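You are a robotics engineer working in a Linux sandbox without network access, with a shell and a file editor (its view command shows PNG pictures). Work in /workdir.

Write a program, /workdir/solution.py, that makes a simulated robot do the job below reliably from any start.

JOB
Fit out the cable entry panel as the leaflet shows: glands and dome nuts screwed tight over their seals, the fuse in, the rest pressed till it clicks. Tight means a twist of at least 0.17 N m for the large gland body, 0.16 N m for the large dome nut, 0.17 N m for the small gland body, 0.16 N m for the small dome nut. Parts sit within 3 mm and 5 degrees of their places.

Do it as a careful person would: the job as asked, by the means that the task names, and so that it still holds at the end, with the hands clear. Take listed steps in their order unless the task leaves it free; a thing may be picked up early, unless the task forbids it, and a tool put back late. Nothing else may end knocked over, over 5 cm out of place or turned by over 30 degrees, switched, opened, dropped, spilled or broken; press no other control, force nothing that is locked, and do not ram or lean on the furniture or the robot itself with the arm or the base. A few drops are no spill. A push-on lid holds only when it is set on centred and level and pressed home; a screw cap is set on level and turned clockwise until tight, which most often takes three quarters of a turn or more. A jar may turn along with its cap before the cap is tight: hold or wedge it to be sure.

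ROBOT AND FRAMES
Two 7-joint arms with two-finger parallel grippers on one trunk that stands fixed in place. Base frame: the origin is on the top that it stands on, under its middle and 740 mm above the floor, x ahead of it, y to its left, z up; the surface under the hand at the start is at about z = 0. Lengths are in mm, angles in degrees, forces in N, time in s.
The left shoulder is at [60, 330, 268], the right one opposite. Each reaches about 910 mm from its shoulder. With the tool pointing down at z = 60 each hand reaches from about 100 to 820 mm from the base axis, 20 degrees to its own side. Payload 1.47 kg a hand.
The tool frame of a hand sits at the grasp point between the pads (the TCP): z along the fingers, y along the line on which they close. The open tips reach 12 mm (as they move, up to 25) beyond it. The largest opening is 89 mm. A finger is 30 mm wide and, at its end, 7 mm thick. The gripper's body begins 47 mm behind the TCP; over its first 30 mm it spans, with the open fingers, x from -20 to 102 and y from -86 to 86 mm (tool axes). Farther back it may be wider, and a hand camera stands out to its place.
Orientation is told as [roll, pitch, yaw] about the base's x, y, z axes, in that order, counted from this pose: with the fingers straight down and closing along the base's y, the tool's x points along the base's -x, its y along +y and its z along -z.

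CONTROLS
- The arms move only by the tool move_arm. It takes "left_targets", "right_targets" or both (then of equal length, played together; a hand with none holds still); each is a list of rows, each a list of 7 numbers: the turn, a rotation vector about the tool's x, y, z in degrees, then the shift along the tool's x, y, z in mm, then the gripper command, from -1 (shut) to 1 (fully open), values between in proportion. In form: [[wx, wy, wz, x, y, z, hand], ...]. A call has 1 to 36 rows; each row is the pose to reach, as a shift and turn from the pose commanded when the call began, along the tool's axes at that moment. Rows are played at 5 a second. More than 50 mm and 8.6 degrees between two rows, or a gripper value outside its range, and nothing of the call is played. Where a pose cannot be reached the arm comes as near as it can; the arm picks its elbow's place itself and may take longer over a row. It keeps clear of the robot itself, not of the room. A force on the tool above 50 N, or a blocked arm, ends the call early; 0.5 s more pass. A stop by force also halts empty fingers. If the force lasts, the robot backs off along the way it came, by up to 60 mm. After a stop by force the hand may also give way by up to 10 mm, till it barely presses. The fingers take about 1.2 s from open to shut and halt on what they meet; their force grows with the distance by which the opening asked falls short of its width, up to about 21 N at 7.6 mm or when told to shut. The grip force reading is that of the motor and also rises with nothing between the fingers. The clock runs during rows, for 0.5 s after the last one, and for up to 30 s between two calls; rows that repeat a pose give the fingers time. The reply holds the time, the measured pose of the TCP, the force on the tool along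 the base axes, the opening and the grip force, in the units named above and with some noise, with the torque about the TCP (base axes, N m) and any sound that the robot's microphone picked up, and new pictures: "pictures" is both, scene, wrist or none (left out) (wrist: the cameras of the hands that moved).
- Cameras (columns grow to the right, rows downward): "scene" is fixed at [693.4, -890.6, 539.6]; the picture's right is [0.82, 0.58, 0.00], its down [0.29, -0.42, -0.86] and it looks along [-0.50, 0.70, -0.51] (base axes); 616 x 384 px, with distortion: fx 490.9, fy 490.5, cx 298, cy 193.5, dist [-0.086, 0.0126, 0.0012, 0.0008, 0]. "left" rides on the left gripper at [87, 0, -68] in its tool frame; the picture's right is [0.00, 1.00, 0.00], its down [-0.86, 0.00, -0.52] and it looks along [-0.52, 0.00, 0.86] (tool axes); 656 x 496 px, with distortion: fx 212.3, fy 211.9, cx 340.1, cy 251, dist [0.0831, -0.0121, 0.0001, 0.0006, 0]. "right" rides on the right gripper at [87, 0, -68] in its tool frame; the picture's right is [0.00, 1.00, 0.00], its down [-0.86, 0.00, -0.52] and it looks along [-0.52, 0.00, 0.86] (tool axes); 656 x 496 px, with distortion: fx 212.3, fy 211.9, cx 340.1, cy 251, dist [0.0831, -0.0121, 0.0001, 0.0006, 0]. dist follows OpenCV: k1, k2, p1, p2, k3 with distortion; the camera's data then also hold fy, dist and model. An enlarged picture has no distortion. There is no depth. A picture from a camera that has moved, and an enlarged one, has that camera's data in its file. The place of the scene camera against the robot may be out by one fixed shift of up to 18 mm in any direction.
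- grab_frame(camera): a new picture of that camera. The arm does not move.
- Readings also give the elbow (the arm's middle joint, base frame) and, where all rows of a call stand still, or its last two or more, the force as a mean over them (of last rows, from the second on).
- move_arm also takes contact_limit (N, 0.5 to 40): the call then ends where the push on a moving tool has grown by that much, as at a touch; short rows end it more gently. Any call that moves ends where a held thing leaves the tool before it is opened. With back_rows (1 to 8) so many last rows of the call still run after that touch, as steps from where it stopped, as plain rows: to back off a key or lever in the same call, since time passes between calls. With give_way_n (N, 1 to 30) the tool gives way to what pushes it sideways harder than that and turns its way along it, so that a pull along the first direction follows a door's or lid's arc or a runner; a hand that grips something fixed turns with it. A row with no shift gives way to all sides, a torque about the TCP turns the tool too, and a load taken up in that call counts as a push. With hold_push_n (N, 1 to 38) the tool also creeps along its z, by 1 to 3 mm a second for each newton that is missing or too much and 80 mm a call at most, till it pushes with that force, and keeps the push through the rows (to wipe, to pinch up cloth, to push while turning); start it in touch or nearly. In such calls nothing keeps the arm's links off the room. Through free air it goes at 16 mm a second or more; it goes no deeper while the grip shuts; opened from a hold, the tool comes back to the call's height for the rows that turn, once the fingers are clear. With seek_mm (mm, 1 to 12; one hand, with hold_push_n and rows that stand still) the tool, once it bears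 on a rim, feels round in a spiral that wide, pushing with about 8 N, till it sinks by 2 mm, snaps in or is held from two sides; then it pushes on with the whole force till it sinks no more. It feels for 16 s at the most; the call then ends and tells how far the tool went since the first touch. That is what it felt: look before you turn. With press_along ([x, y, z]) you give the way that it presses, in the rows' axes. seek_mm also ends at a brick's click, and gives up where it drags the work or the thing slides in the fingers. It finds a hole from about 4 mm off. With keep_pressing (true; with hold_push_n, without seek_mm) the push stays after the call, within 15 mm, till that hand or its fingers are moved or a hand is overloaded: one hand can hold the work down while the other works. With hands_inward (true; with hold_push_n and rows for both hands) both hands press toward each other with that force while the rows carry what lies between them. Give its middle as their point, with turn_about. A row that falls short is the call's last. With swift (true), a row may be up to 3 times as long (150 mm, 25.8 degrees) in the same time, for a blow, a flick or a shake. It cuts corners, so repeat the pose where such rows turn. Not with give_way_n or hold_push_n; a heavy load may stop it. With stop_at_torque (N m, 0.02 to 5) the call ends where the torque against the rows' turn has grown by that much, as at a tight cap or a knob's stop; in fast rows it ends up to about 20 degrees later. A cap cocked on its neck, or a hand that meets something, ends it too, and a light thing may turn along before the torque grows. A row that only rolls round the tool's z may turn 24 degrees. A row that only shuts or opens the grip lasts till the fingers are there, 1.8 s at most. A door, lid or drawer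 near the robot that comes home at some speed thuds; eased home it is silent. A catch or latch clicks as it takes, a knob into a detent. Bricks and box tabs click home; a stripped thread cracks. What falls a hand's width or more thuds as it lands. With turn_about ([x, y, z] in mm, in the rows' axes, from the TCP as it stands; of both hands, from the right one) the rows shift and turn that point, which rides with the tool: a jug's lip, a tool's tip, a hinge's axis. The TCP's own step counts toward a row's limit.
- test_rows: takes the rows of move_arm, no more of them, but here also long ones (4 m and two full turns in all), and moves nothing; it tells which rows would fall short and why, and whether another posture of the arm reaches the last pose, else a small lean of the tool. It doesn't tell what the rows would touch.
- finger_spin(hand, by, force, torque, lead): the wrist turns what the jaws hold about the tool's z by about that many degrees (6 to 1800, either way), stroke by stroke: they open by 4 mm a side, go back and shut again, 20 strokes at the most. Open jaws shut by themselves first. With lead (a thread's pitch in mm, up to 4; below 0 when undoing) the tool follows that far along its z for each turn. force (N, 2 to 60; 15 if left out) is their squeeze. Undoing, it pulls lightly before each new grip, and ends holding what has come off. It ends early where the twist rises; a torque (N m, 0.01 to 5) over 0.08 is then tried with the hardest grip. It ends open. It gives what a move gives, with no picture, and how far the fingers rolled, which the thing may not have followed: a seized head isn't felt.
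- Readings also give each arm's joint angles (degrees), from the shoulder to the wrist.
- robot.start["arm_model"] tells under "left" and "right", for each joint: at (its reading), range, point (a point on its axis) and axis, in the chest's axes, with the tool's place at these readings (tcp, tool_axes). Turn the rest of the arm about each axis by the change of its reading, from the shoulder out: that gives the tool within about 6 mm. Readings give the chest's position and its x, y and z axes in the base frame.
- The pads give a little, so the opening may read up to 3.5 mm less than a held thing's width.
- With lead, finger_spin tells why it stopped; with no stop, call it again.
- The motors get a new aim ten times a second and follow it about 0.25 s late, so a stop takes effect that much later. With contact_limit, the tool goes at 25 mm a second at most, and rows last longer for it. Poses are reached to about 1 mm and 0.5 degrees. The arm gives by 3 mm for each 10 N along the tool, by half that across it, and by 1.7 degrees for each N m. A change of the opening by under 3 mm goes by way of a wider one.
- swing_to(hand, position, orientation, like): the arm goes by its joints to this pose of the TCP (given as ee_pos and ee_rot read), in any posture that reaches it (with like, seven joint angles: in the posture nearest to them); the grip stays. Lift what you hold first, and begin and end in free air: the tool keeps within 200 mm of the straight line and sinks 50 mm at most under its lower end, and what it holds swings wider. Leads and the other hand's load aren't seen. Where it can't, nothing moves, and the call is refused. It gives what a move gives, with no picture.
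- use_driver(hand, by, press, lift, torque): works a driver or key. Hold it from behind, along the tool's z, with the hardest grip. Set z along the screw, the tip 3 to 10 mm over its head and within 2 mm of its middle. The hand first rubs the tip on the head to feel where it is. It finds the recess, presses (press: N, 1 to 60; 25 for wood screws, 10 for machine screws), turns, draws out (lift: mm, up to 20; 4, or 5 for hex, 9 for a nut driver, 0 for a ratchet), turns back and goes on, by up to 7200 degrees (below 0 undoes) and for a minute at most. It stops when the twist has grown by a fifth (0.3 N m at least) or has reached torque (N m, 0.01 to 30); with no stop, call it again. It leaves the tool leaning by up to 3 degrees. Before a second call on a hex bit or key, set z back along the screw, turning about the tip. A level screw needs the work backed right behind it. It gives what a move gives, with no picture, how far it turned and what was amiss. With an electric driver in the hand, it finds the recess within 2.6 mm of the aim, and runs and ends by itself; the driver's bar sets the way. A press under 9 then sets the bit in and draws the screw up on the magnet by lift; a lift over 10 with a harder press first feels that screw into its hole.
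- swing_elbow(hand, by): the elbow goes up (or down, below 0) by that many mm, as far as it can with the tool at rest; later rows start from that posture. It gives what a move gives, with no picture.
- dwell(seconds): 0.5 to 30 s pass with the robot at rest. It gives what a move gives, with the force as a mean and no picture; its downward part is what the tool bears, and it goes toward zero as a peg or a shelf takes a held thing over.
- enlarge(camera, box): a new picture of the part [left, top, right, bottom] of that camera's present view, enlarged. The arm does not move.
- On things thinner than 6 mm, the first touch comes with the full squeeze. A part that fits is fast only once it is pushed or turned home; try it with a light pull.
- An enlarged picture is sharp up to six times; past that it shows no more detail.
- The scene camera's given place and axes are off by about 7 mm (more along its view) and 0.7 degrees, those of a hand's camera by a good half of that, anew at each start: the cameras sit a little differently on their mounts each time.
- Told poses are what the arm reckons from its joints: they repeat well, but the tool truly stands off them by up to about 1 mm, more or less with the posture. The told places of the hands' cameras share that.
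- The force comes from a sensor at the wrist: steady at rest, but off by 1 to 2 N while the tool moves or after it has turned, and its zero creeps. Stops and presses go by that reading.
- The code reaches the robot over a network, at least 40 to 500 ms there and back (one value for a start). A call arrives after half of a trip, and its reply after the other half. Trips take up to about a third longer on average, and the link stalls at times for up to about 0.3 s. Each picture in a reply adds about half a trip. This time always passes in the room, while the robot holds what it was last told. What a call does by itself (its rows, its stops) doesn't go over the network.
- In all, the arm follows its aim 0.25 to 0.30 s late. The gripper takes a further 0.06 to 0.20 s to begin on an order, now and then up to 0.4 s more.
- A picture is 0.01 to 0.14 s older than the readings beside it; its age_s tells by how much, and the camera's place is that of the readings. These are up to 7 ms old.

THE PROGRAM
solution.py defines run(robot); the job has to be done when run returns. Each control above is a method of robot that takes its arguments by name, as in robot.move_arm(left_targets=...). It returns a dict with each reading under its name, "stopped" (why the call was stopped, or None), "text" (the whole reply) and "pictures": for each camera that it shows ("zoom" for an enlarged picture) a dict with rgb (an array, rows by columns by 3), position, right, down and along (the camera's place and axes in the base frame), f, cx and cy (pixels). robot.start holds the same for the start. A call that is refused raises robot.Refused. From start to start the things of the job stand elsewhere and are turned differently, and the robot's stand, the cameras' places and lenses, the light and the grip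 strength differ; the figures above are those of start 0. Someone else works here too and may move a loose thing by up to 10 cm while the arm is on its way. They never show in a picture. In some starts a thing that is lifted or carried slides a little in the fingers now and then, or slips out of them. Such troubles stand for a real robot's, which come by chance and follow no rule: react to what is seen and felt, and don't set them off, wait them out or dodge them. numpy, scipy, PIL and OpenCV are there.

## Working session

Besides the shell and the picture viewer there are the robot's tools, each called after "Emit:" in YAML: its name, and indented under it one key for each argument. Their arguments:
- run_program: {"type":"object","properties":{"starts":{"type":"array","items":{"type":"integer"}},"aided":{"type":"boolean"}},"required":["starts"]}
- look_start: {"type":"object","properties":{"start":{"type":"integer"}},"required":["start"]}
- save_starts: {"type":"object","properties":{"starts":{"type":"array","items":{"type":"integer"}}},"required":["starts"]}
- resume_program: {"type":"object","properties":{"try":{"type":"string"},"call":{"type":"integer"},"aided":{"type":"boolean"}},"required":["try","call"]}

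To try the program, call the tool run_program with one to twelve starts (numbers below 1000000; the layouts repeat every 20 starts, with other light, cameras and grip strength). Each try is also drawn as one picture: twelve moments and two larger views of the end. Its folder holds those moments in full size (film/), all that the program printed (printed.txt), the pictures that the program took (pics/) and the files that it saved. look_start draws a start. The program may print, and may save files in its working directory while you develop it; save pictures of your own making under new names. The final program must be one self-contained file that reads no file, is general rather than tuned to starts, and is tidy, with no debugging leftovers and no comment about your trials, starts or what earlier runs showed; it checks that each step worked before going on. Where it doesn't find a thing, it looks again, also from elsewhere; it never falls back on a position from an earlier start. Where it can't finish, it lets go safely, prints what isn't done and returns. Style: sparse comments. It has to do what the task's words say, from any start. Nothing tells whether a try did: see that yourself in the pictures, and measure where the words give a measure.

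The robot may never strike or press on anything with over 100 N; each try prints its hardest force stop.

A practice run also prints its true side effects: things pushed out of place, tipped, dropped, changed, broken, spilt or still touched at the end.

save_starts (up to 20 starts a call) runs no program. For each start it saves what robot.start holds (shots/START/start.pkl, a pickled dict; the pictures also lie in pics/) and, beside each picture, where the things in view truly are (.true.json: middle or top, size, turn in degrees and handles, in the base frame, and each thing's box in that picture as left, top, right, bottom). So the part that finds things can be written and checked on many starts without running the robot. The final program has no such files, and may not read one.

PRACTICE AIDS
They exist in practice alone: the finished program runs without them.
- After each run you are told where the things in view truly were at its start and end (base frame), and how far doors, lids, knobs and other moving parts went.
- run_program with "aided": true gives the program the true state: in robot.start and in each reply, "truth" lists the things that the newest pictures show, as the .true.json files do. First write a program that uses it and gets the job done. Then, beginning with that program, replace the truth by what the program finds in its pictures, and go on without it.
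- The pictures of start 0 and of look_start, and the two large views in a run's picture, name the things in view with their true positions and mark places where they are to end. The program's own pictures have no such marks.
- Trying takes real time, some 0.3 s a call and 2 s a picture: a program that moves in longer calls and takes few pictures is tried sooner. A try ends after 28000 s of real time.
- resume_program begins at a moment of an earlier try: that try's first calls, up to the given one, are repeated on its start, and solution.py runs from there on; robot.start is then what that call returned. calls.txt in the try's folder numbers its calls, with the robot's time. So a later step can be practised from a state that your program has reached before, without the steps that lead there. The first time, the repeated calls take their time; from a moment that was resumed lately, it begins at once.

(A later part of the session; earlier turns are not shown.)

View /workdir/runs/041_start398/film.png

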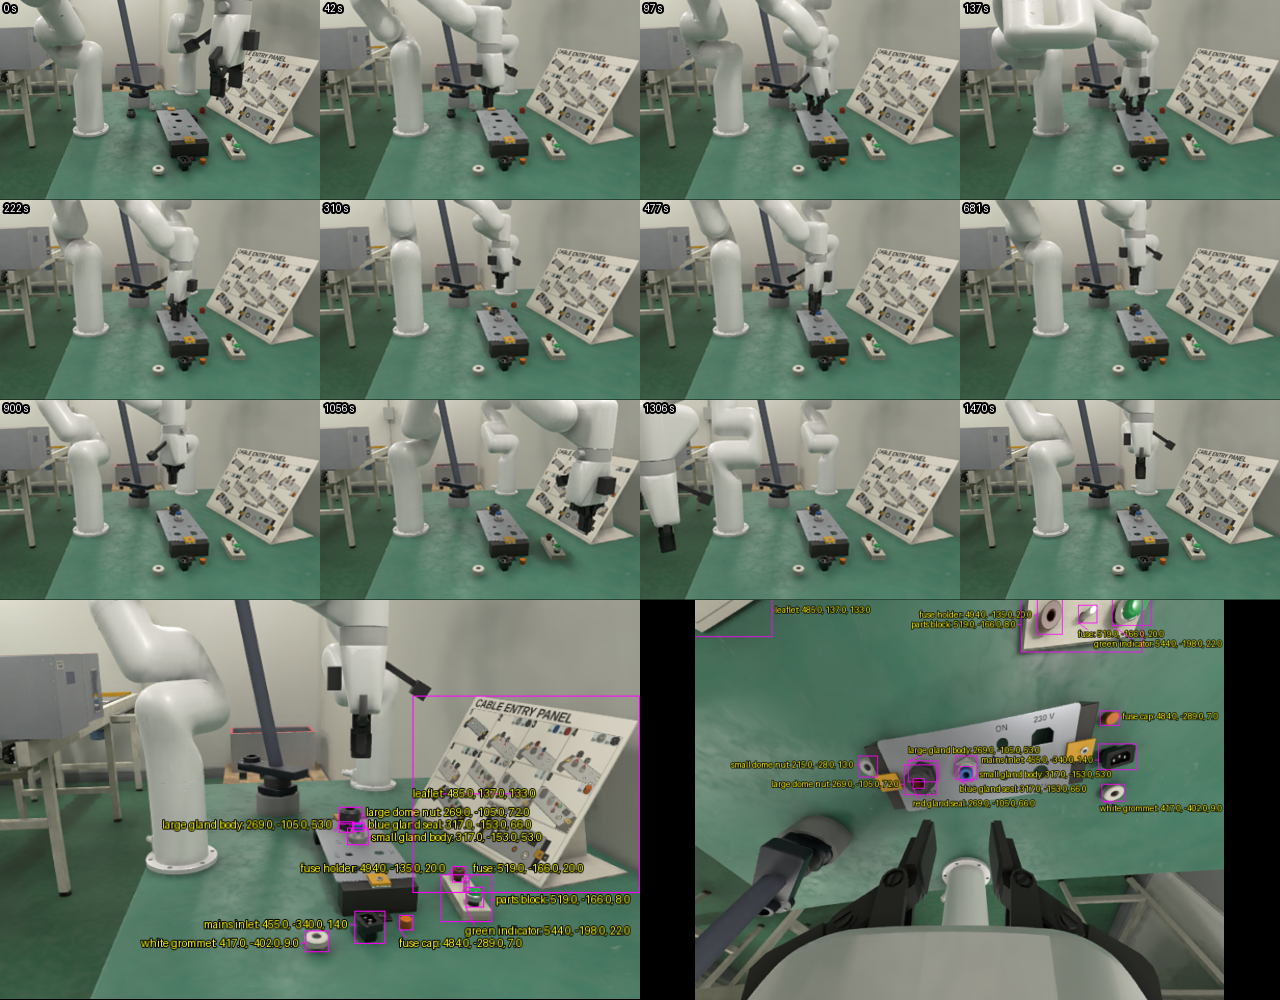

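```bash
cd /workdir; cmp solution.py dev/final_v3.py && echo same; ls runs/041_start398 | head; cat runs/041_start398/printed.txt; wc -l src/*
```

```text
same
calls.txt
film
film.png
pics
printed.txt
solution.py
red gland seal: it is no longer where it was seen; trying again
small dome nut: it slipped out of the fingers; trying again
Stopped: the small dome nut was not found within reach
Not done: the small dome nut is not fitted; the green indicator is not fitted; the mains inlet is not fitted; the fuse holder is not fitted; the white grommet is not fitted; the fuse is not fitted; the fuse cap is not fitted
  121 src/a_base.py
  130 src/b_view.py
  143 src/c_panel.py
  185 src/d_shape.py
   49 src/e_parts.py
   86 src/f_room.py
  178 src/g_arm.py
  149 src/g_table.py
  202 src/h_cell.py
  694 src/i_job.py
   24 src/z_run.py
 1961 total
```

```bash
cd /workdir; cat src/i_job.py
```

```text
# ---------------------------------------------------------------- the job

PITCH = 1.5
TIGHT = 0.36
MAX_LEAN = -78
# For each kind of part: how far above its seat it stops, by how much that may be off, the push, and the shifts
# along the tool's x at which it is tried. Those with a single try are felt into place instead.
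INSERTION = {"body": (6, 1.8, 4.5, (0, 0.7, -0.7)), "nut": (6, 3, 4.5, (0, 0.7, -0.7)),
             "seal": (1, 2, 8, (0,)), "snap": (0, 2.5, 8, (0,)),
             "fuse": (2.5, 3, 7, (0.4, 1.1, -0.3)), "cap": (1.3, 2.5, 4, (0, 0.7, -0.7))}
OTHER_SURVEY = [(330, 30, 60), (330, -20, 60), (330, -65, 60), (380, -100, -40), (520, -45, -90), (520, 0, -60)]


STANDING = level([0, 0, 0])

# Square: the hand's yaw when it is square on the part. Lean: that for putting the part down, if it is only to be moved.
Grip = namedtuple("Grip", "hand square width opening lean")
Sighting = namedtuple("Sighting", "part rest pose support weight views")


class Setback(Exception):
    """A step went wrong in a way that starting over with the part may mend."""


def off_colour(part, pose, view):
    """How far the colour of what is seen at the top of a standing part is from the part's own."""
    ring = around(part.shape.solids[-1].high * [0.85, 0.85, 1], 1.5)[0]
    return np.nan_to_num(tone_gap(np.nanmedian(view.at(view.tones, pose(ring)), axis=0), part.tone), nan=9.0)


def is_lying(pose):
    return 20 < pose.tilt < 160


def sighting(part, rest, pose, support, views):
    edges = np.mean([len(part.shape.visible(pose, view)[0]) for view in views])
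    return Sighting(part, rest, pose, support, (support - 0.2) * np.sqrt(edges), views)


def confirm(part, rest, pose, views):
    """A sighting of the part resting this way about here, which tells how well that agrees with the views."""
    shape, floor = part.shape, pose @ rest.inverse()
    spread = [2, 2, 0.5 if rest is STANDING else 1, 0, 0, 4 if shape.period or is_lying(rest) else 0]
    pose, support = refine(shape, views, pose, spread, frame=floor)
    if rest is STANDING:
        support -= 0.4 * max(0.0, off_colour(part, pose, views[0]) - 1)
    if len(views) > 1 and floor.p[2] < 2.5:
        support += 0.6 * min(0.0, np.mean([standing_out(shape, pose, view) for view in views]) - 0.7)
    return sighting(part, rest, pose, support, views)


def recognise(part, views, foot, reach, rest=STANDING, first_yaw=0):
    """The best sighting of the part standing or lying near this place."""
    steps = np.linspace(-reach, reach, 2 * int(reach / 0.9) + 1)
    yaws = first_yaw + np.arange(0, 90 if is_lying(rest) else part.shape.period or 1, 6)
    pose, _ = search(part.shape, views[:1], [level(foot, yaw) @ rest for yaw in yaws], grid(steps, steps, [0]), 0.7)
    return confirm(part, rest, pose, views)


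def recognise_fallen(part, views, foot):
    """Sightings of the part in each way in which it can come to rest on a level floor."""
    rests = [STANDING] + [rest for rest in part.shape.toppled() if is_lying(rest) or part.kind not in REVERSIBLE]
    return [recognise(part, views, foot, 14, rest, yaw)
            for rest in rests for yaw in range(0, 360 if is_lying(rest) else 1, 90)]


def recognise_propped(part, views, foot):
    """Sightings of the part at any tilt and height, as when it has come to rest on or against something."""
    shape, steps = part.shape, np.arange(-24, 25, 3)
    turns = [turn("zyz", [roll - heading, tilt, heading])
             for tilt in range(0, 91 if part.kind in REVERSIBLE else 181, 15)
             for heading in np.linspace(0, 360, 1 + int(22 * np.sin(np.radians(tilt))), endpoint=False)
             for roll in range(0, shape.period or 1, 20)]
    sightings = []
    for guess in hunt(shape, views, turns, foot + grid(steps, steps, np.arange(3, 40, 3)))[:40]:
        spread, frame = [3, 3, 3, 10, 10, 10 if shape.period else 0], Pose(guess(shape.middle), guess.R)
        pose, support = refine(shape, views, guess, spread, (2.5, 1.5, 1, 0.6, 0.4), frame)
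        rest = shape.resting(turn("z", -bearing(pose.R[:, 2])) @ pose.R)
        sightings.append(sighting(part, rest, pose, support, views))
    return sightings


def is_distinct(seen):
    """False for a sighting of a lying fuse that may as well be a straight edge of something else."""
    if seen.part.shape is not FUSE or not is_lying(seen.pose):
        return True
    if seen.support < (0.3 if seen.pose(FUSE.middle)[2] < 6 else 0.56):
        return False
    slid = [seen.pose @ level(side * FUSE.height * UP) for side in (-1, 1)]
    return all(refine(FUSE, seen.views, pose, [1, 1, 0, 0, 0, 0])[1] < 0.7 * seen.support for pose in slid)


def lean_for(held):
    """The lean of the hand in which a part that is held like this stands upright."""
    return np.degrees(np.arctan2(-held.R[0, 2], -held.R[2, 2]))


def pad_cover(shape, held, tip):
    """How long a stretch of the part the pads would bear on."""
    x, y, z = held(shape.surface).T
    between = (np.abs(x) < 15) & (z < tip)
    touched = (y > y.max(where=between, initial=0) - 0.12) & (np.abs(x) < 14.3) & (z < tip - 0.7)
    return np.hypot(np.ptp(x[touched]), np.ptp(z[touched])) if touched.any() else 0.0


def holds_on(shape, rest, goal):
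    """A resting part's width, and holds on it: their cost, the hand, and its lean for giving the part the goal tilt."""
    low, high = rest(shape.corners).min(0), rest(shape.corners).max(0)
    width = high[1] - low[1]
    tip, fingers = tip_reach(width), np.vstack([hand_points(width), hand_points(width + 10)])
    # A part that is let go of a little short of upright falls the rest of the way by itself.
    slack = 5 if goal else 0.45 * np.degrees(np.arctan(shape.solids[0].low[:, 1].max() / shape.middle[2]))
    holds = {}
    for lean in (25, 18, 10, 0, -15):
        exact = lean - rest.tilt + goal
        final = float(np.clip(-66, exact, exact + slack))
        tipped = hanging([0, 0, 0], 0) @ leaning(final)
        lowest = hanging([0, low[1] + width / 2, 0], 180) @ leaning(lean) @ level(-tip * UP)
        lowest = lowest.shifted(-lowest(fingers)[:, 2].min() * UP)
        for x, z in grid(range(-11, 32, 3), np.arange(1, high[2] - 2, 2)) if final > MAX_LEAN else ():
            hand = lowest.shifted([x, 0, z])
            held = hand.inverse() @ rest
            drop = max(0.0, (tipped @ held)(shape.corners)[:, 2].min() - tipped(fingers)[:, 2].min() + 1.5)
            cover, middle = pad_cover(shape, held, tip), held(shape.middle)
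            if abs(goal - rest.tilt) < 1 and abs(middle[0]) < 11.5 and middle[2] < tip - 1.5:
                cover = max(cover, 4.1)
            if drop < (8 if goal else 4) and cover > 4:
                cost = drop + 40 / cover + 2 * (final - exact) / slack + abs(final) / 5 + (z < 2) + abs(x) / 15
                holds.setdefault((lean, x // 6, z // 8), []).append((cost, hand, final))
    return width, [min(group, key=lambda hold: hold[0]) for group in holds.values()]


def measure_held(shape, view, guess):
    """The pose of a part in the fingers, where it may have slid and tipped between the pads."""
    closing = view.hand.R[:, 1]
    middle = guess([0, 0, shape.height / 2])
    across = unit(np.cross(closing, middle - view.pose.p))
    frame = Pose(middle, np.c_[across, closing, np.cross(across, closing)])
    pose, support = refine(shape, [view], guess, [1, 0.6, 0, 0.7, 1.5, 0.7], frame=frame)
    if support < 0.55:
        poses = [frame @ Pose(np.zeros(3), turn("y", angle)) @ frame.inverse() @ guess for angle in range(-24, 25, 4)]
        shifts = grid(np.arange(-8, 8.1, 0.5), [-0.5, 0, 0.5], np.arange(-8, 8.1, 2)) @ frame.R.T
        start, _ = search(shape, [view], poses, shifts, 0.5)
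        slid, better = refine(shape, [view], guess, [4, 0.6, 3, 0.7, 8, 0.7], (1, 0.6, 0.4), frame, start)
        if better > support + 0.1:
            return slid, better
    return pose, support


class Job(Cell):
    def __init__(self, robot):
        super().__init__(robot)
        self.part = self.held = self.lean = None
        self.width = 0.0
        self.clicks = self.catches = 0
        self.doubts = []

    # ------------------------------------------------------------ fetching

    def hover(self, thing, part):
        """Brings the camera as nearly over the thing as it can go and looks at it."""
        arm = self.arm
        width = part.shape.across(0)
        grip = thing.foot + (part.tips + tip_reach(width)) * UP
        hands = self.handiest([arm.posed(grip, twist) for twist in range(-165, 166, 15)], width + 12, thing)
        others = [arm.posed(grip, twist) for twist in (0, 60, -60, 120, -120)]
        for hand in hands[:4] + others:
            for offset, z in ((87, 125), (87, 175), (45, 135), (45, 200)):
                goal = Pose(np.r_[hand([-offset, 0, 0])[:2], z + thing.foot[2]], hand.R)
                clear = clearances(self.boxes(), [goal], hand_points(arm.opening)).min() > 12
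                if clear and abs(arm.twist(goal) - arm.twist(hand)) < 60 and self.travel(goal):
                    side = 66 if thing.racked and thing.radius < 4 else 42 if thing.stray else 36
                    return self.look(thing.foot + grid([-side, side], [-side, side], [0, 32]))
        return None

    def look_aslant(self, thing, yaw):
        """A view of the thing from further back, with the hand as near to this yaw as it can go."""
        arm = self.arm
        for turned in (0, 30, -30, 60, -60):
            goal = hanging(np.r_[thing.foot[:2], arm.aim.p[2]], yaw + turned) @ level([15, 0, 0])
            clear = clearances(self.boxes(), [goal], hand_points(arm.opening)).min() > 12
            if clear and abs(arm.twist(goal)) < MAX_TWIST and self.travel(goal):
                break
        view = self.look(thing.foot + grid([-44, 44], [-44, 44], [0, 36]))
        keep("case", "aslant", self.part.name, thing.foot)
        return view

    def make_out(self, thing, part, standing):
        """A sighting from several sides of a thing that is either the one seen standing or the part, fallen."""
        def best_of(sightings):
            ranked = sorted(sightings, key=lambda seen: -seen.weight)
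            return next((seen for seen in ranked if self.has_room_for(seen) and is_distinct(seen)), None)

        arm = self.arm
        views = standing.views + [self.look_aslant(thing, arm.aim.yaw)]
        best = best_of([recognise(standing.part, views, thing.foot, 14)] + recognise_fallen(part, views, thing.foot))
        trace(" level", best and (best.part.name, round(best.rest.tilt), best.support, best.weight, truth(best.part, best.pose)))
        props = self.boxes(thing)[len(TRUNK):]
        if (best and best.support > 0.6) or min(distance(box, thing.foot + 10 * UP) for box in props) > 25:
            return best if best and best.support > 0.36 and best.weight > 2 else None
        twists = np.sort(wrap(arm.twist(arm.aim) + np.array([90, 180, 270])))
        views = views[1:] + [self.look_aslant(thing, arm.posed(thing.foot, twist).yaw) for twist in twists]
        sightings = recognise_propped(part, views, thing.foot)
        if best:
            again = confirm(best.part, best.rest, best.pose, views)
            trace(" level4", again.support, again.weight)
            sightings.append(again._replace(weight=1.15 * again.weight))
        best = best_of(sightings)
        trace(" propped", best and (best.part.name, round(best.rest.tilt), best.support, best.weight, truth(best.part, best.pose)))
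        return best if best and best.support > 0.4 and best.weight > 2.7 else None

    def examine(self, thing, part, view):
        """A sighting of what the thing is, if it is any part that is standing, or this one in any position."""
        reach, least = 14.0 if thing.stray else 9.0, 0.36
        if thing.racked and thing.radius < 4:
            steps = np.arange(-6, 6.1)
            rack, _ = search(RACK, [view], [self.rack @ level([0, 0, 0], yaw) for yaw in range(-4, 5)],
                             grid(steps, steps, [0]), 1.0)
            thing.foot, reach, least = rack(SOCKETS[1]), 2.0, 0.45
        done = [fitted.name for fitted, _ in self.fitted]
        left = [other for other in PARTS if other.name not in done]
        kin = [other for other in left if (other.kind == "fuse") == (part.kind == "fuse")]
        best = max((recognise(other, [view], thing.foot, reach) for other in kin), key=lambda seen: seen.support)
        keep("case", "high", part.name, thing.foot)
        trace(" examine", thing.foot, best.part.name, best.support, truth(best.part, best.pose))
        if not thing.racked and (thing.stray or best.support < 0.45):
            best = self.make_out(thing, part, best)
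        if best is None or best.support < least:
            return None
        corners, middle = best.pose(best.part.shape.corners), best.pose(best.part.shape.middle)
        floor = corners[:, 2].min()
        thing.foot = np.r_[middle[:2], floor if abs(floor - thing.foot[2]) > 2.2 else thing.foot[2]]
        thing.radius = np.linalg.norm((corners - middle)[:, :2], axis=1).max() - 2
        thing.is_not, thing.doubt = {other.name for other in PARTS if other is not best.part}, -5.0
        rack_in_use = any(is_racked(other) for other in left if other is not best.part)
        self.things = [thing] + [other for other in self.things if (rack_in_use or not other.racked)
                                 and np.linalg.norm(other.foot - thing.foot) > max(10, thing.radius + 2)]
        return best

    def has_room_for(self, seen):
        """False if the part would be sunk into the table, the leaflet, the panel, its feet or a fitted part."""
        part, pose = seen.part, seen.pose
        points, core = pose(part.shape.surface), pose(part.shape.surface * [0.8, 0.8, 1])
        if any(distance(box, pose(part.shape.middle)) < 0 for box in leaflet_boxes(self.leaflet) + [GROUND]):
            return False
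        if any(distance(box, points).min() < -2 for box in fixture_boxes(self.panel)[2:]):
            return False
        sunk = distance(block(self.panel, [-135, -60, -4], [135, 60, -1.8]), core) < 0
        for centre, outline in HOLES.values():
            reach = np.linalg.norm(outline, axis=1).max()
            sunk &= np.linalg.norm((core - self.panel([*centre, 0]))[:, :2], axis=1) > reach
        inside = np.zeros(len(core), bool)
        for other, seat in self.fitted:
            if other.hole != part.hole or is_lying(pose):
                inside |= np.any([solid.contains(core) for solid in other.shape.placed(seat)], axis=0)
        return sunk.mean() < 0.03 and inside.mean() < 0.25

    def perches(self, part):
        """Its own place, the fitted parts and the rack, on which a part that has fallen does not show from high up."""
        tops = {part.hole: 0} | {other.hole: other.seat + other.shape.height for other, _ in self.fitted}
        feet = [self.panel([*HOLES[hole][0], max(0, top - 22 - PANEL_TOP)]) for hole, top in tops.items()]
        feet += [] if self.rack is None else [self.rack([*socket[:2], RACK.height]) for socket in SOCKETS]
< truncated lines 265-416 >
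...spots = at_height(self.panel.p[:2] + grid(steps, steps), 0)
        room = np.min([distance(box, spots + 5 * UP) for box in self.boxes()], axis=0)
        reach, away = (np.linalg.norm(spots - point, axis=1) for point in (arm.shoulder, self.panel.p))
        cost = np.clip([90 - room, abs(reach - 400) - 80, 110 - spots[:, 0], away - 380], 0, None).sum(0)
        twists = (-120, -105, -90, 90, 105, 120) if steep else range(-120, 121, 30)
        for spot in spots[np.argsort(cost + np.linalg.norm(spots - arm.aim.p, axis=1) / 30)[:180:3]]:
            hands = [arm.posed(spot + z * UP, twist) @ leaning(lean) for twist in twists]
            hands = [hand.shifted((spot - (hand @ self.held)(shape.middle)) * [1, 1, 0]) for hand in hands]
            for hand in self.handiest(hands, self.width + 10, least=1)[:6:2]:
                if (not steep or self.lean_over(hand)) and self.bring(hand.shifted(12 * UP), hand.shifted(-3 * UP)):
                    arm.lower(16, 4.5)
                    trace(" set down", hand, lean, arm.pose.p - hand.p, arm.joints)
                    arm.jaws(self.width + 10)
                    self.held = None
                    arm.lift(shape.height + 25)
                    self.things.append(Thing(spot, shape.radius, part.tone, -5.0, True))
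                    return
        raise Trouble(f"the {part.name} could not be put down")

    # ------------------------------------------------------------ bringing it to its place

    def hole(self, part):
        return self.panel @ level([*HOLES[part.hole][0], 0])

    def carry(self, part, poses):
        """Takes the held part to the first of these poses that it can, about 10 mm over its opening."""
        for pose in poses * 2:
            hand = pose @ self.held.inverse()
            if self.bring(hand.shifted((part.entry + 10 - part.seat) * UP), hand):
                return pose
        raise Setback("it could not be brought to its place")

    def seats(self, part):
        """The ways in which the part can sit in its place, handiest first."""
        arm, hole = self.arm, self.hole(part)
        point = np.r_[hole.p[:2], part.seat]
        if part.shape.period == 360:
            return [level(point, hole.yaw)]
        offset = Pose(np.zeros(3), DOWN) @ self.held
        poses = [level(point, arm.posed(point, twist).yaw + offset.yaw) for twist in range(-150, 151, 15)]
        hands = [pose @ self.held.inverse() for pose in poses]
        hands = self.handiest(hands, self.width + 10, part.hole, 150 if part.shape.period else None)
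        return [hand @ self.held for hand in hands]

    def line_up(self, part, seat):
        """Measures the part in the fingers and the opening under it in one view. Returns the seat as seen."""
        arm, shape = self.arm, part.shape
        stack = [(other, pose) for other, pose in self.fitted if other.hole == part.hole]
        base, base_pose = stack[0] if stack else (None, self.hole(part))
        socket = base.shape if stack else Shape(prism(-0.02, 0, HOLES[part.hole][1]))
        points = np.vstack([shape.box(arm.pose @ self.held, 4), socket.box(base_pose, 2)])
        view = self.look(points, base)
        guess = view.hand @ self.held
        pose, support = measure_held(shape, view, guess)
        trace(" in hand", support, view.hand.R.T @ (pose.p - guess.p), spin_of(view.hand.R.T @ pose.R @ guess.R.T @ view.hand.R), truth(part, pose))
        keep("case", "held", part.name, (tuple(self.held), tuple(base_pose)))
        if support < 0.3:
            raise Setback("it does not sit in the fingers as it should")
        self.held = view.hand.inverse() @ pose
        view.screens += shape.placed(pose)
        spread = [0.5, 0.5, 0, 0, 0, 2 if socket.period else 0]
        found, support = refine(socket, [view], base_pose, spread, (1, 0.6, 0.4))
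        trace(" socket", support, found.p - base_pose.p, found.p - self.hole(part).p)
        return level(np.r_[(found.p if support > 0.3 else seat.p)[:2], part.seat], seat.yaw)

    def foot_height(self):
        return (self.arm.pose @ self.held).p[2]

    def insert(self, part):
        """Lowers the held part into or onto its place, as far as it goes without turning. Returns its seat."""
        arm = self.arm
        stop, slack, force, shifts = INSERTION[part.kind]
        seat = self.carry(part, self.seats(part))

        def is_in():
            return self.foot_height() < part.seat + stop + slack or arm.clicks > self.clicks

        for attempt in range(3):
            seat = self.line_up(part, seat)
            for shift in shifts:
                hand = seat @ self.held.inverse() @ level([shift, 0, 0])
                arm.go(hand.shifted((part.entry + 3 - part.seat) * UP))
                arm.lower(arm.aim.p[2] - hand.p[2] - stop + 1.5, force)
                trace(" inserted", self.foot_height() - part.seat - stop, arm.clicks)
                if len(shifts) == 1 and not is_in():
                    arm.play([arm.aim] * 2, hold_push_n=8, seek_mm=2 + attempt)
                    trace(" sought", self.foot_height() - part.seat - stop, arm.clicks, (arm.pose @ self.held).p - seat.p)
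                self.check_grip()
                if is_in():
                    return seat
            arm.go(hand.shifted((part.entry + 10 - part.seat) * UP), 10)
            self.check_grip()
        raise Setback("it does not go into its place")

    def place(self, part):
        """Puts the held part in, starts its thread if it has one, and lets go. Returns where it should be now."""
        arm, rest = self.arm, self.arm.force
        pose = self.insert(part)
        if part.shape.period == 60:
            start = arm.aim @ self.held
            turns = [level(-PITCH * angle / 360 * UP, -angle) for angle in range(8, 121, 8)]
            arm.play([start @ step @ self.held.inverse() for step in turns], stop_at_torque=0.5)
            pose = level(np.r_[pose.p[:2], np.clip(self.foot_height(), part.seat + 4.5, part.seat + 6.5)])
        elif arm.force[2] - rest[2] > 6:
            arm.play([arm.aim.shifted(max(1.2, 0.3 * (arm.force[2] - rest[2])) * UP)] * 2)
        arm.jaws(self.width + 11)
        self.held = None
        return pose

    def visit(self, part):
        """Brings the open fingers over the part's place. False if they cannot get there."""
        arm = self.arm
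        self.width = part.shape.across(0)
        arm.jaws(self.width + 11)
        above = np.r_[self.hole(part).p[:2], part.seat + part.shape.height + 22 + tip_reach(0)]
        hands = self.handiest([arm.posed(above, twist) for twist in range(-150, 151, 30)], self.width + 11)
        return any(self.travel(hand) for hand in hands)

    def look_in_place(self, part):
        """The pose of a part that is nowhere else to be found, if it has fallen into its place."""
        shape, hole = part.shape, self.hole(part)
        seat = level(np.r_[hole.p[:2], part.seat], hole.yaw)
        if self.visit(part):
            try:
                pose = self.inspect(part, seat, np.arange(-1.2, 10, 0.4), range(0, shape.period % 360 or 1, 4), 0.45)
                return pose if shape.period == 60 else seat
            except Setback:
                pass
        raise Trouble(f"the {part.name} was not found within reach")

    # ------------------------------------------------------------ making it fast

    def inspect(self, part, guess, rises, yaws=(0,), least=0.3):
        """The pose of a part in its place, where it may stand higher or be turned. Looks from up to three sides."""
        arm, shape = self.arm, part.shape
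        for _ in range(3):
            view = self.look(np.vstack([shape.box(guess.shifted(rise * UP), 4) for rise in (min(rises), max(rises))]))
            poses = [guess @ level([0, 0, 0], yaw) for yaw in yaws]
            pose, _ = search(shape, [view], poses, np.outer(rises, UP), 0.5)
            pose, support = refine(shape, [view], pose, [0.3, 0.3, 1.5, 0, 0, 3 if shape.period else 0], (1, 0.6, 0.4))
            trace(" inspect", support, pose, "proud", pose.p[2] - part.seat, truth(part, pose))
            keep("case", "placed", part.name, tuple(guess))
            if support > least and off_colour(part, pose, view) < 2.4:
                return pose
            arm.roll(60 * np.sign(arm.wound()), rest=1)
        raise Setback("it is not in its place")

    def wind(self, part, guess):
        """With open fingers, turns the hand back and sets it square on the flats. Returns the part's pose."""
        arm = self.arm
        grip = (part.tips + tip_reach(self.width)) * UP
        centred = hanging(guess.p + grip, arm.aim.yaw)
        if arm.pose.apart(centred) > 1.6:
            arm.go(centred)
        arm.roll(-60 * ((155 - arm.wound()) // 60), rest=1)
        pose = self.inspect(part, guess, np.arange(-1.5, 9, 0.4) + part.seat - guess.p[2], range(-30, 30, 4))
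        yaw = arm.aim.yaw + wrap(pose.yaw - arm.aim.yaw, 60) - 0.5
        yaw -= 60 * (arm.wound() + yaw - arm.aim.yaw > MAX_TWIST)
        pose = level(np.r_[guess.p[:2], pose.p[2]], yaw)
        arm.go(hanging(pose.p + grip, yaw))
        return pose

    def tighten(self, part):
        """Turns on in small steps with the hardest grip until the twist at rest shows that it is tight."""
        arm = self.arm
        arm.play([arm.aim] * 2)
        rest = arm.moment[2]
        arm.jaws(0)
        for _ in range(12):
            arm.roll(1.0 if part.kind == "body" else 3.0, PITCH, rest=2)
            if arm.moment[2] - rest >= TIGHT:
                return True
        return False

    def screw(self, part, pose):
        arm = self.arm
        resisted = False
        for _ in range(14):
            pose = self.wind(part, pose)
            proud, twist = pose.p[2] - part.seat, arm.wound()
            tight = resisted and self.tighten(part)
            if not tight:
                arm.jaws(self.width - 3)
                stroke, rate = min(twist + 150, 300), 23 if proud > 2 else 9
                resisted = not arm.roll(stroke, PITCH, rate, rest=1, stop_at_torque=0.25)
                resisted |= arm.opening > self.width + 1.5
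            arm.jaws(self.width + 11)
            pose = level(pose.p - PITCH * (twist - arm.wound()) / 360 * UP, arm.pose.yaw)
            if tight:
                if proud > 1.8:
                    raise Trouble(f"the {part.name} binds before it is down")
                return level(np.r_[pose.p[:2], part.seat], pose.yaw)
        raise Trouble(f"the {part.name} does not get tight")

    def press(self, part, pose, forces):
        """Presses the part down with the finger tips, harder each time, until a click is heard."""
        arm, snaps = self.arm, self.arm.snaps
        # A holder that may have the fuse or the cap on it is pressed on its rim.
        opening = CAP.across(0) + 0.6 if part.shape is HOLDER and part is not self.part else 0.0
        arm.go(hanging(pose([0, 0, part.shape.height + tip_reach(opening) + 4]), arm.aim.yaw), 15)
        arm.jaws(opening)
        arm.lower(pose.p[2] - part.seat + 7.5, 4)
        # The arm gives outward as it pushes, so the push leans toward the shoulder.
        way = unit(0.28 * unit((arm.shoulder - pose.p) * [1, 1, 0]) - UP)
        in_hand = (way @ arm.aim.R).tolist()
        for force in forces:
            if arm.snaps > snaps or not arm.play([arm.aim] * 5, hold_push_n=force, press_along=in_hand):
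                break
        trace(" pressed", part.name, force, arm.snaps, arm.pops)
        arm.glide(arm.line(arm.aim.shifted(-10 * way), 5))
        arm.jaws(self.width + 10)

    def seat_it(self, part, seat):
        """Presses a part until it is seen and heard to be home."""
        arm, latches = self.arm, part.kind in LATCHING
        above = hanging(seat([0, 0, part.shape.height + 14 + tip_reach(0)]), arm.aim.yaw)
        for forces in ((7, 9, 11), (9, 11, 13), (10, 13, 16), (12, 16, 21), None):
            arm.go(above, 15)
            pose = self.inspect(part, seat, np.arange(-1.2, 10, 0.4))
            proud = pose.p[2] - part.seat
            if proud < 3 and arm.clicks > self.clicks if latches else proud < 1.6:
                break
            if forces is None:
                if proud > 2.5:
                    raise Trouble(f"the {part.name} does not go home")
                self.doubts += [f"the {part.name} was not heard to click home"] if latches else []
                break
            self.press(part, pose, forces)
            if part.kind == "cap" and arm.pops and arm.clicks <= self.clicks:
                # The holder under the cap has come loose, and only takes again when it is pressed itself.
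                self.press(*next(item for item in self.fitted if item[0].hole == part.hole), forces)
        return seat

    def mend(self):
        """If a catch has been heard to come loose, presses the parts that click again until it takes."""
        arm = self.arm
        self.catches += self.part.kind in LATCHING and arm.clicks > self.clicks
        for part, seat in self.fitted:
            if arm.clicks < self.catches and part.kind in LATCHING and self.visit(part):
                self.press(part, seat.shifted(3 * UP), (7, 9, 11))
                arm.lift(30)
        if arm.clicks < self.catches:
            self.doubts.append("a catch came loose and was not heard to take again")
        self.clicks = self.catches = arm.clicks

    def fit(self, part):
        self.part, self.tried, lost = part, [], False
        for _ in range(14):
            try:
                trace("=====", part.name)
                if self.held is not None:
                    self.set_down(part)
                found, lost = any(self.fetch(part, *sighted) for sighted in self.find(part, lost)), False
                if found and self.lean is not None:
                    continue
                self.clicks = min(self.clicks, self.arm.clicks)
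                pose = self.place(part) if found else self.look_in_place(part)
                pose = self.screw(part, pose) if part.shape.period == 60 else self.seat_it(part, pose)
                self.fitted.append((part, pose))
                self.arm.lift(max(0.0, part.seat + part.shape.height + 40 - self.arm.aim.p[2]))
                keep("fitted", self, part)
                self.mend()
                return
            except Setback as setback:
                trace("SETBACK", part.name, setback)
                print(f"{part.name}: {setback}; trying again")
                lost = self.held is None
        raise Trouble(f"the {part.name} could not be fitted")

    def withdraw(self):
        """Lets go of whatever is still in the fingers and lifts the hand clear."""
        arm = self.arm
        try:
            if self.held is not None:
                self.set_down(self.part)
            elif arm.asked < arm.opening - 1:
                arm.jaws(arm.opening + 10)
        finally:
            arm.lift(max(0.0, 220 - arm.aim.p[2]))
```

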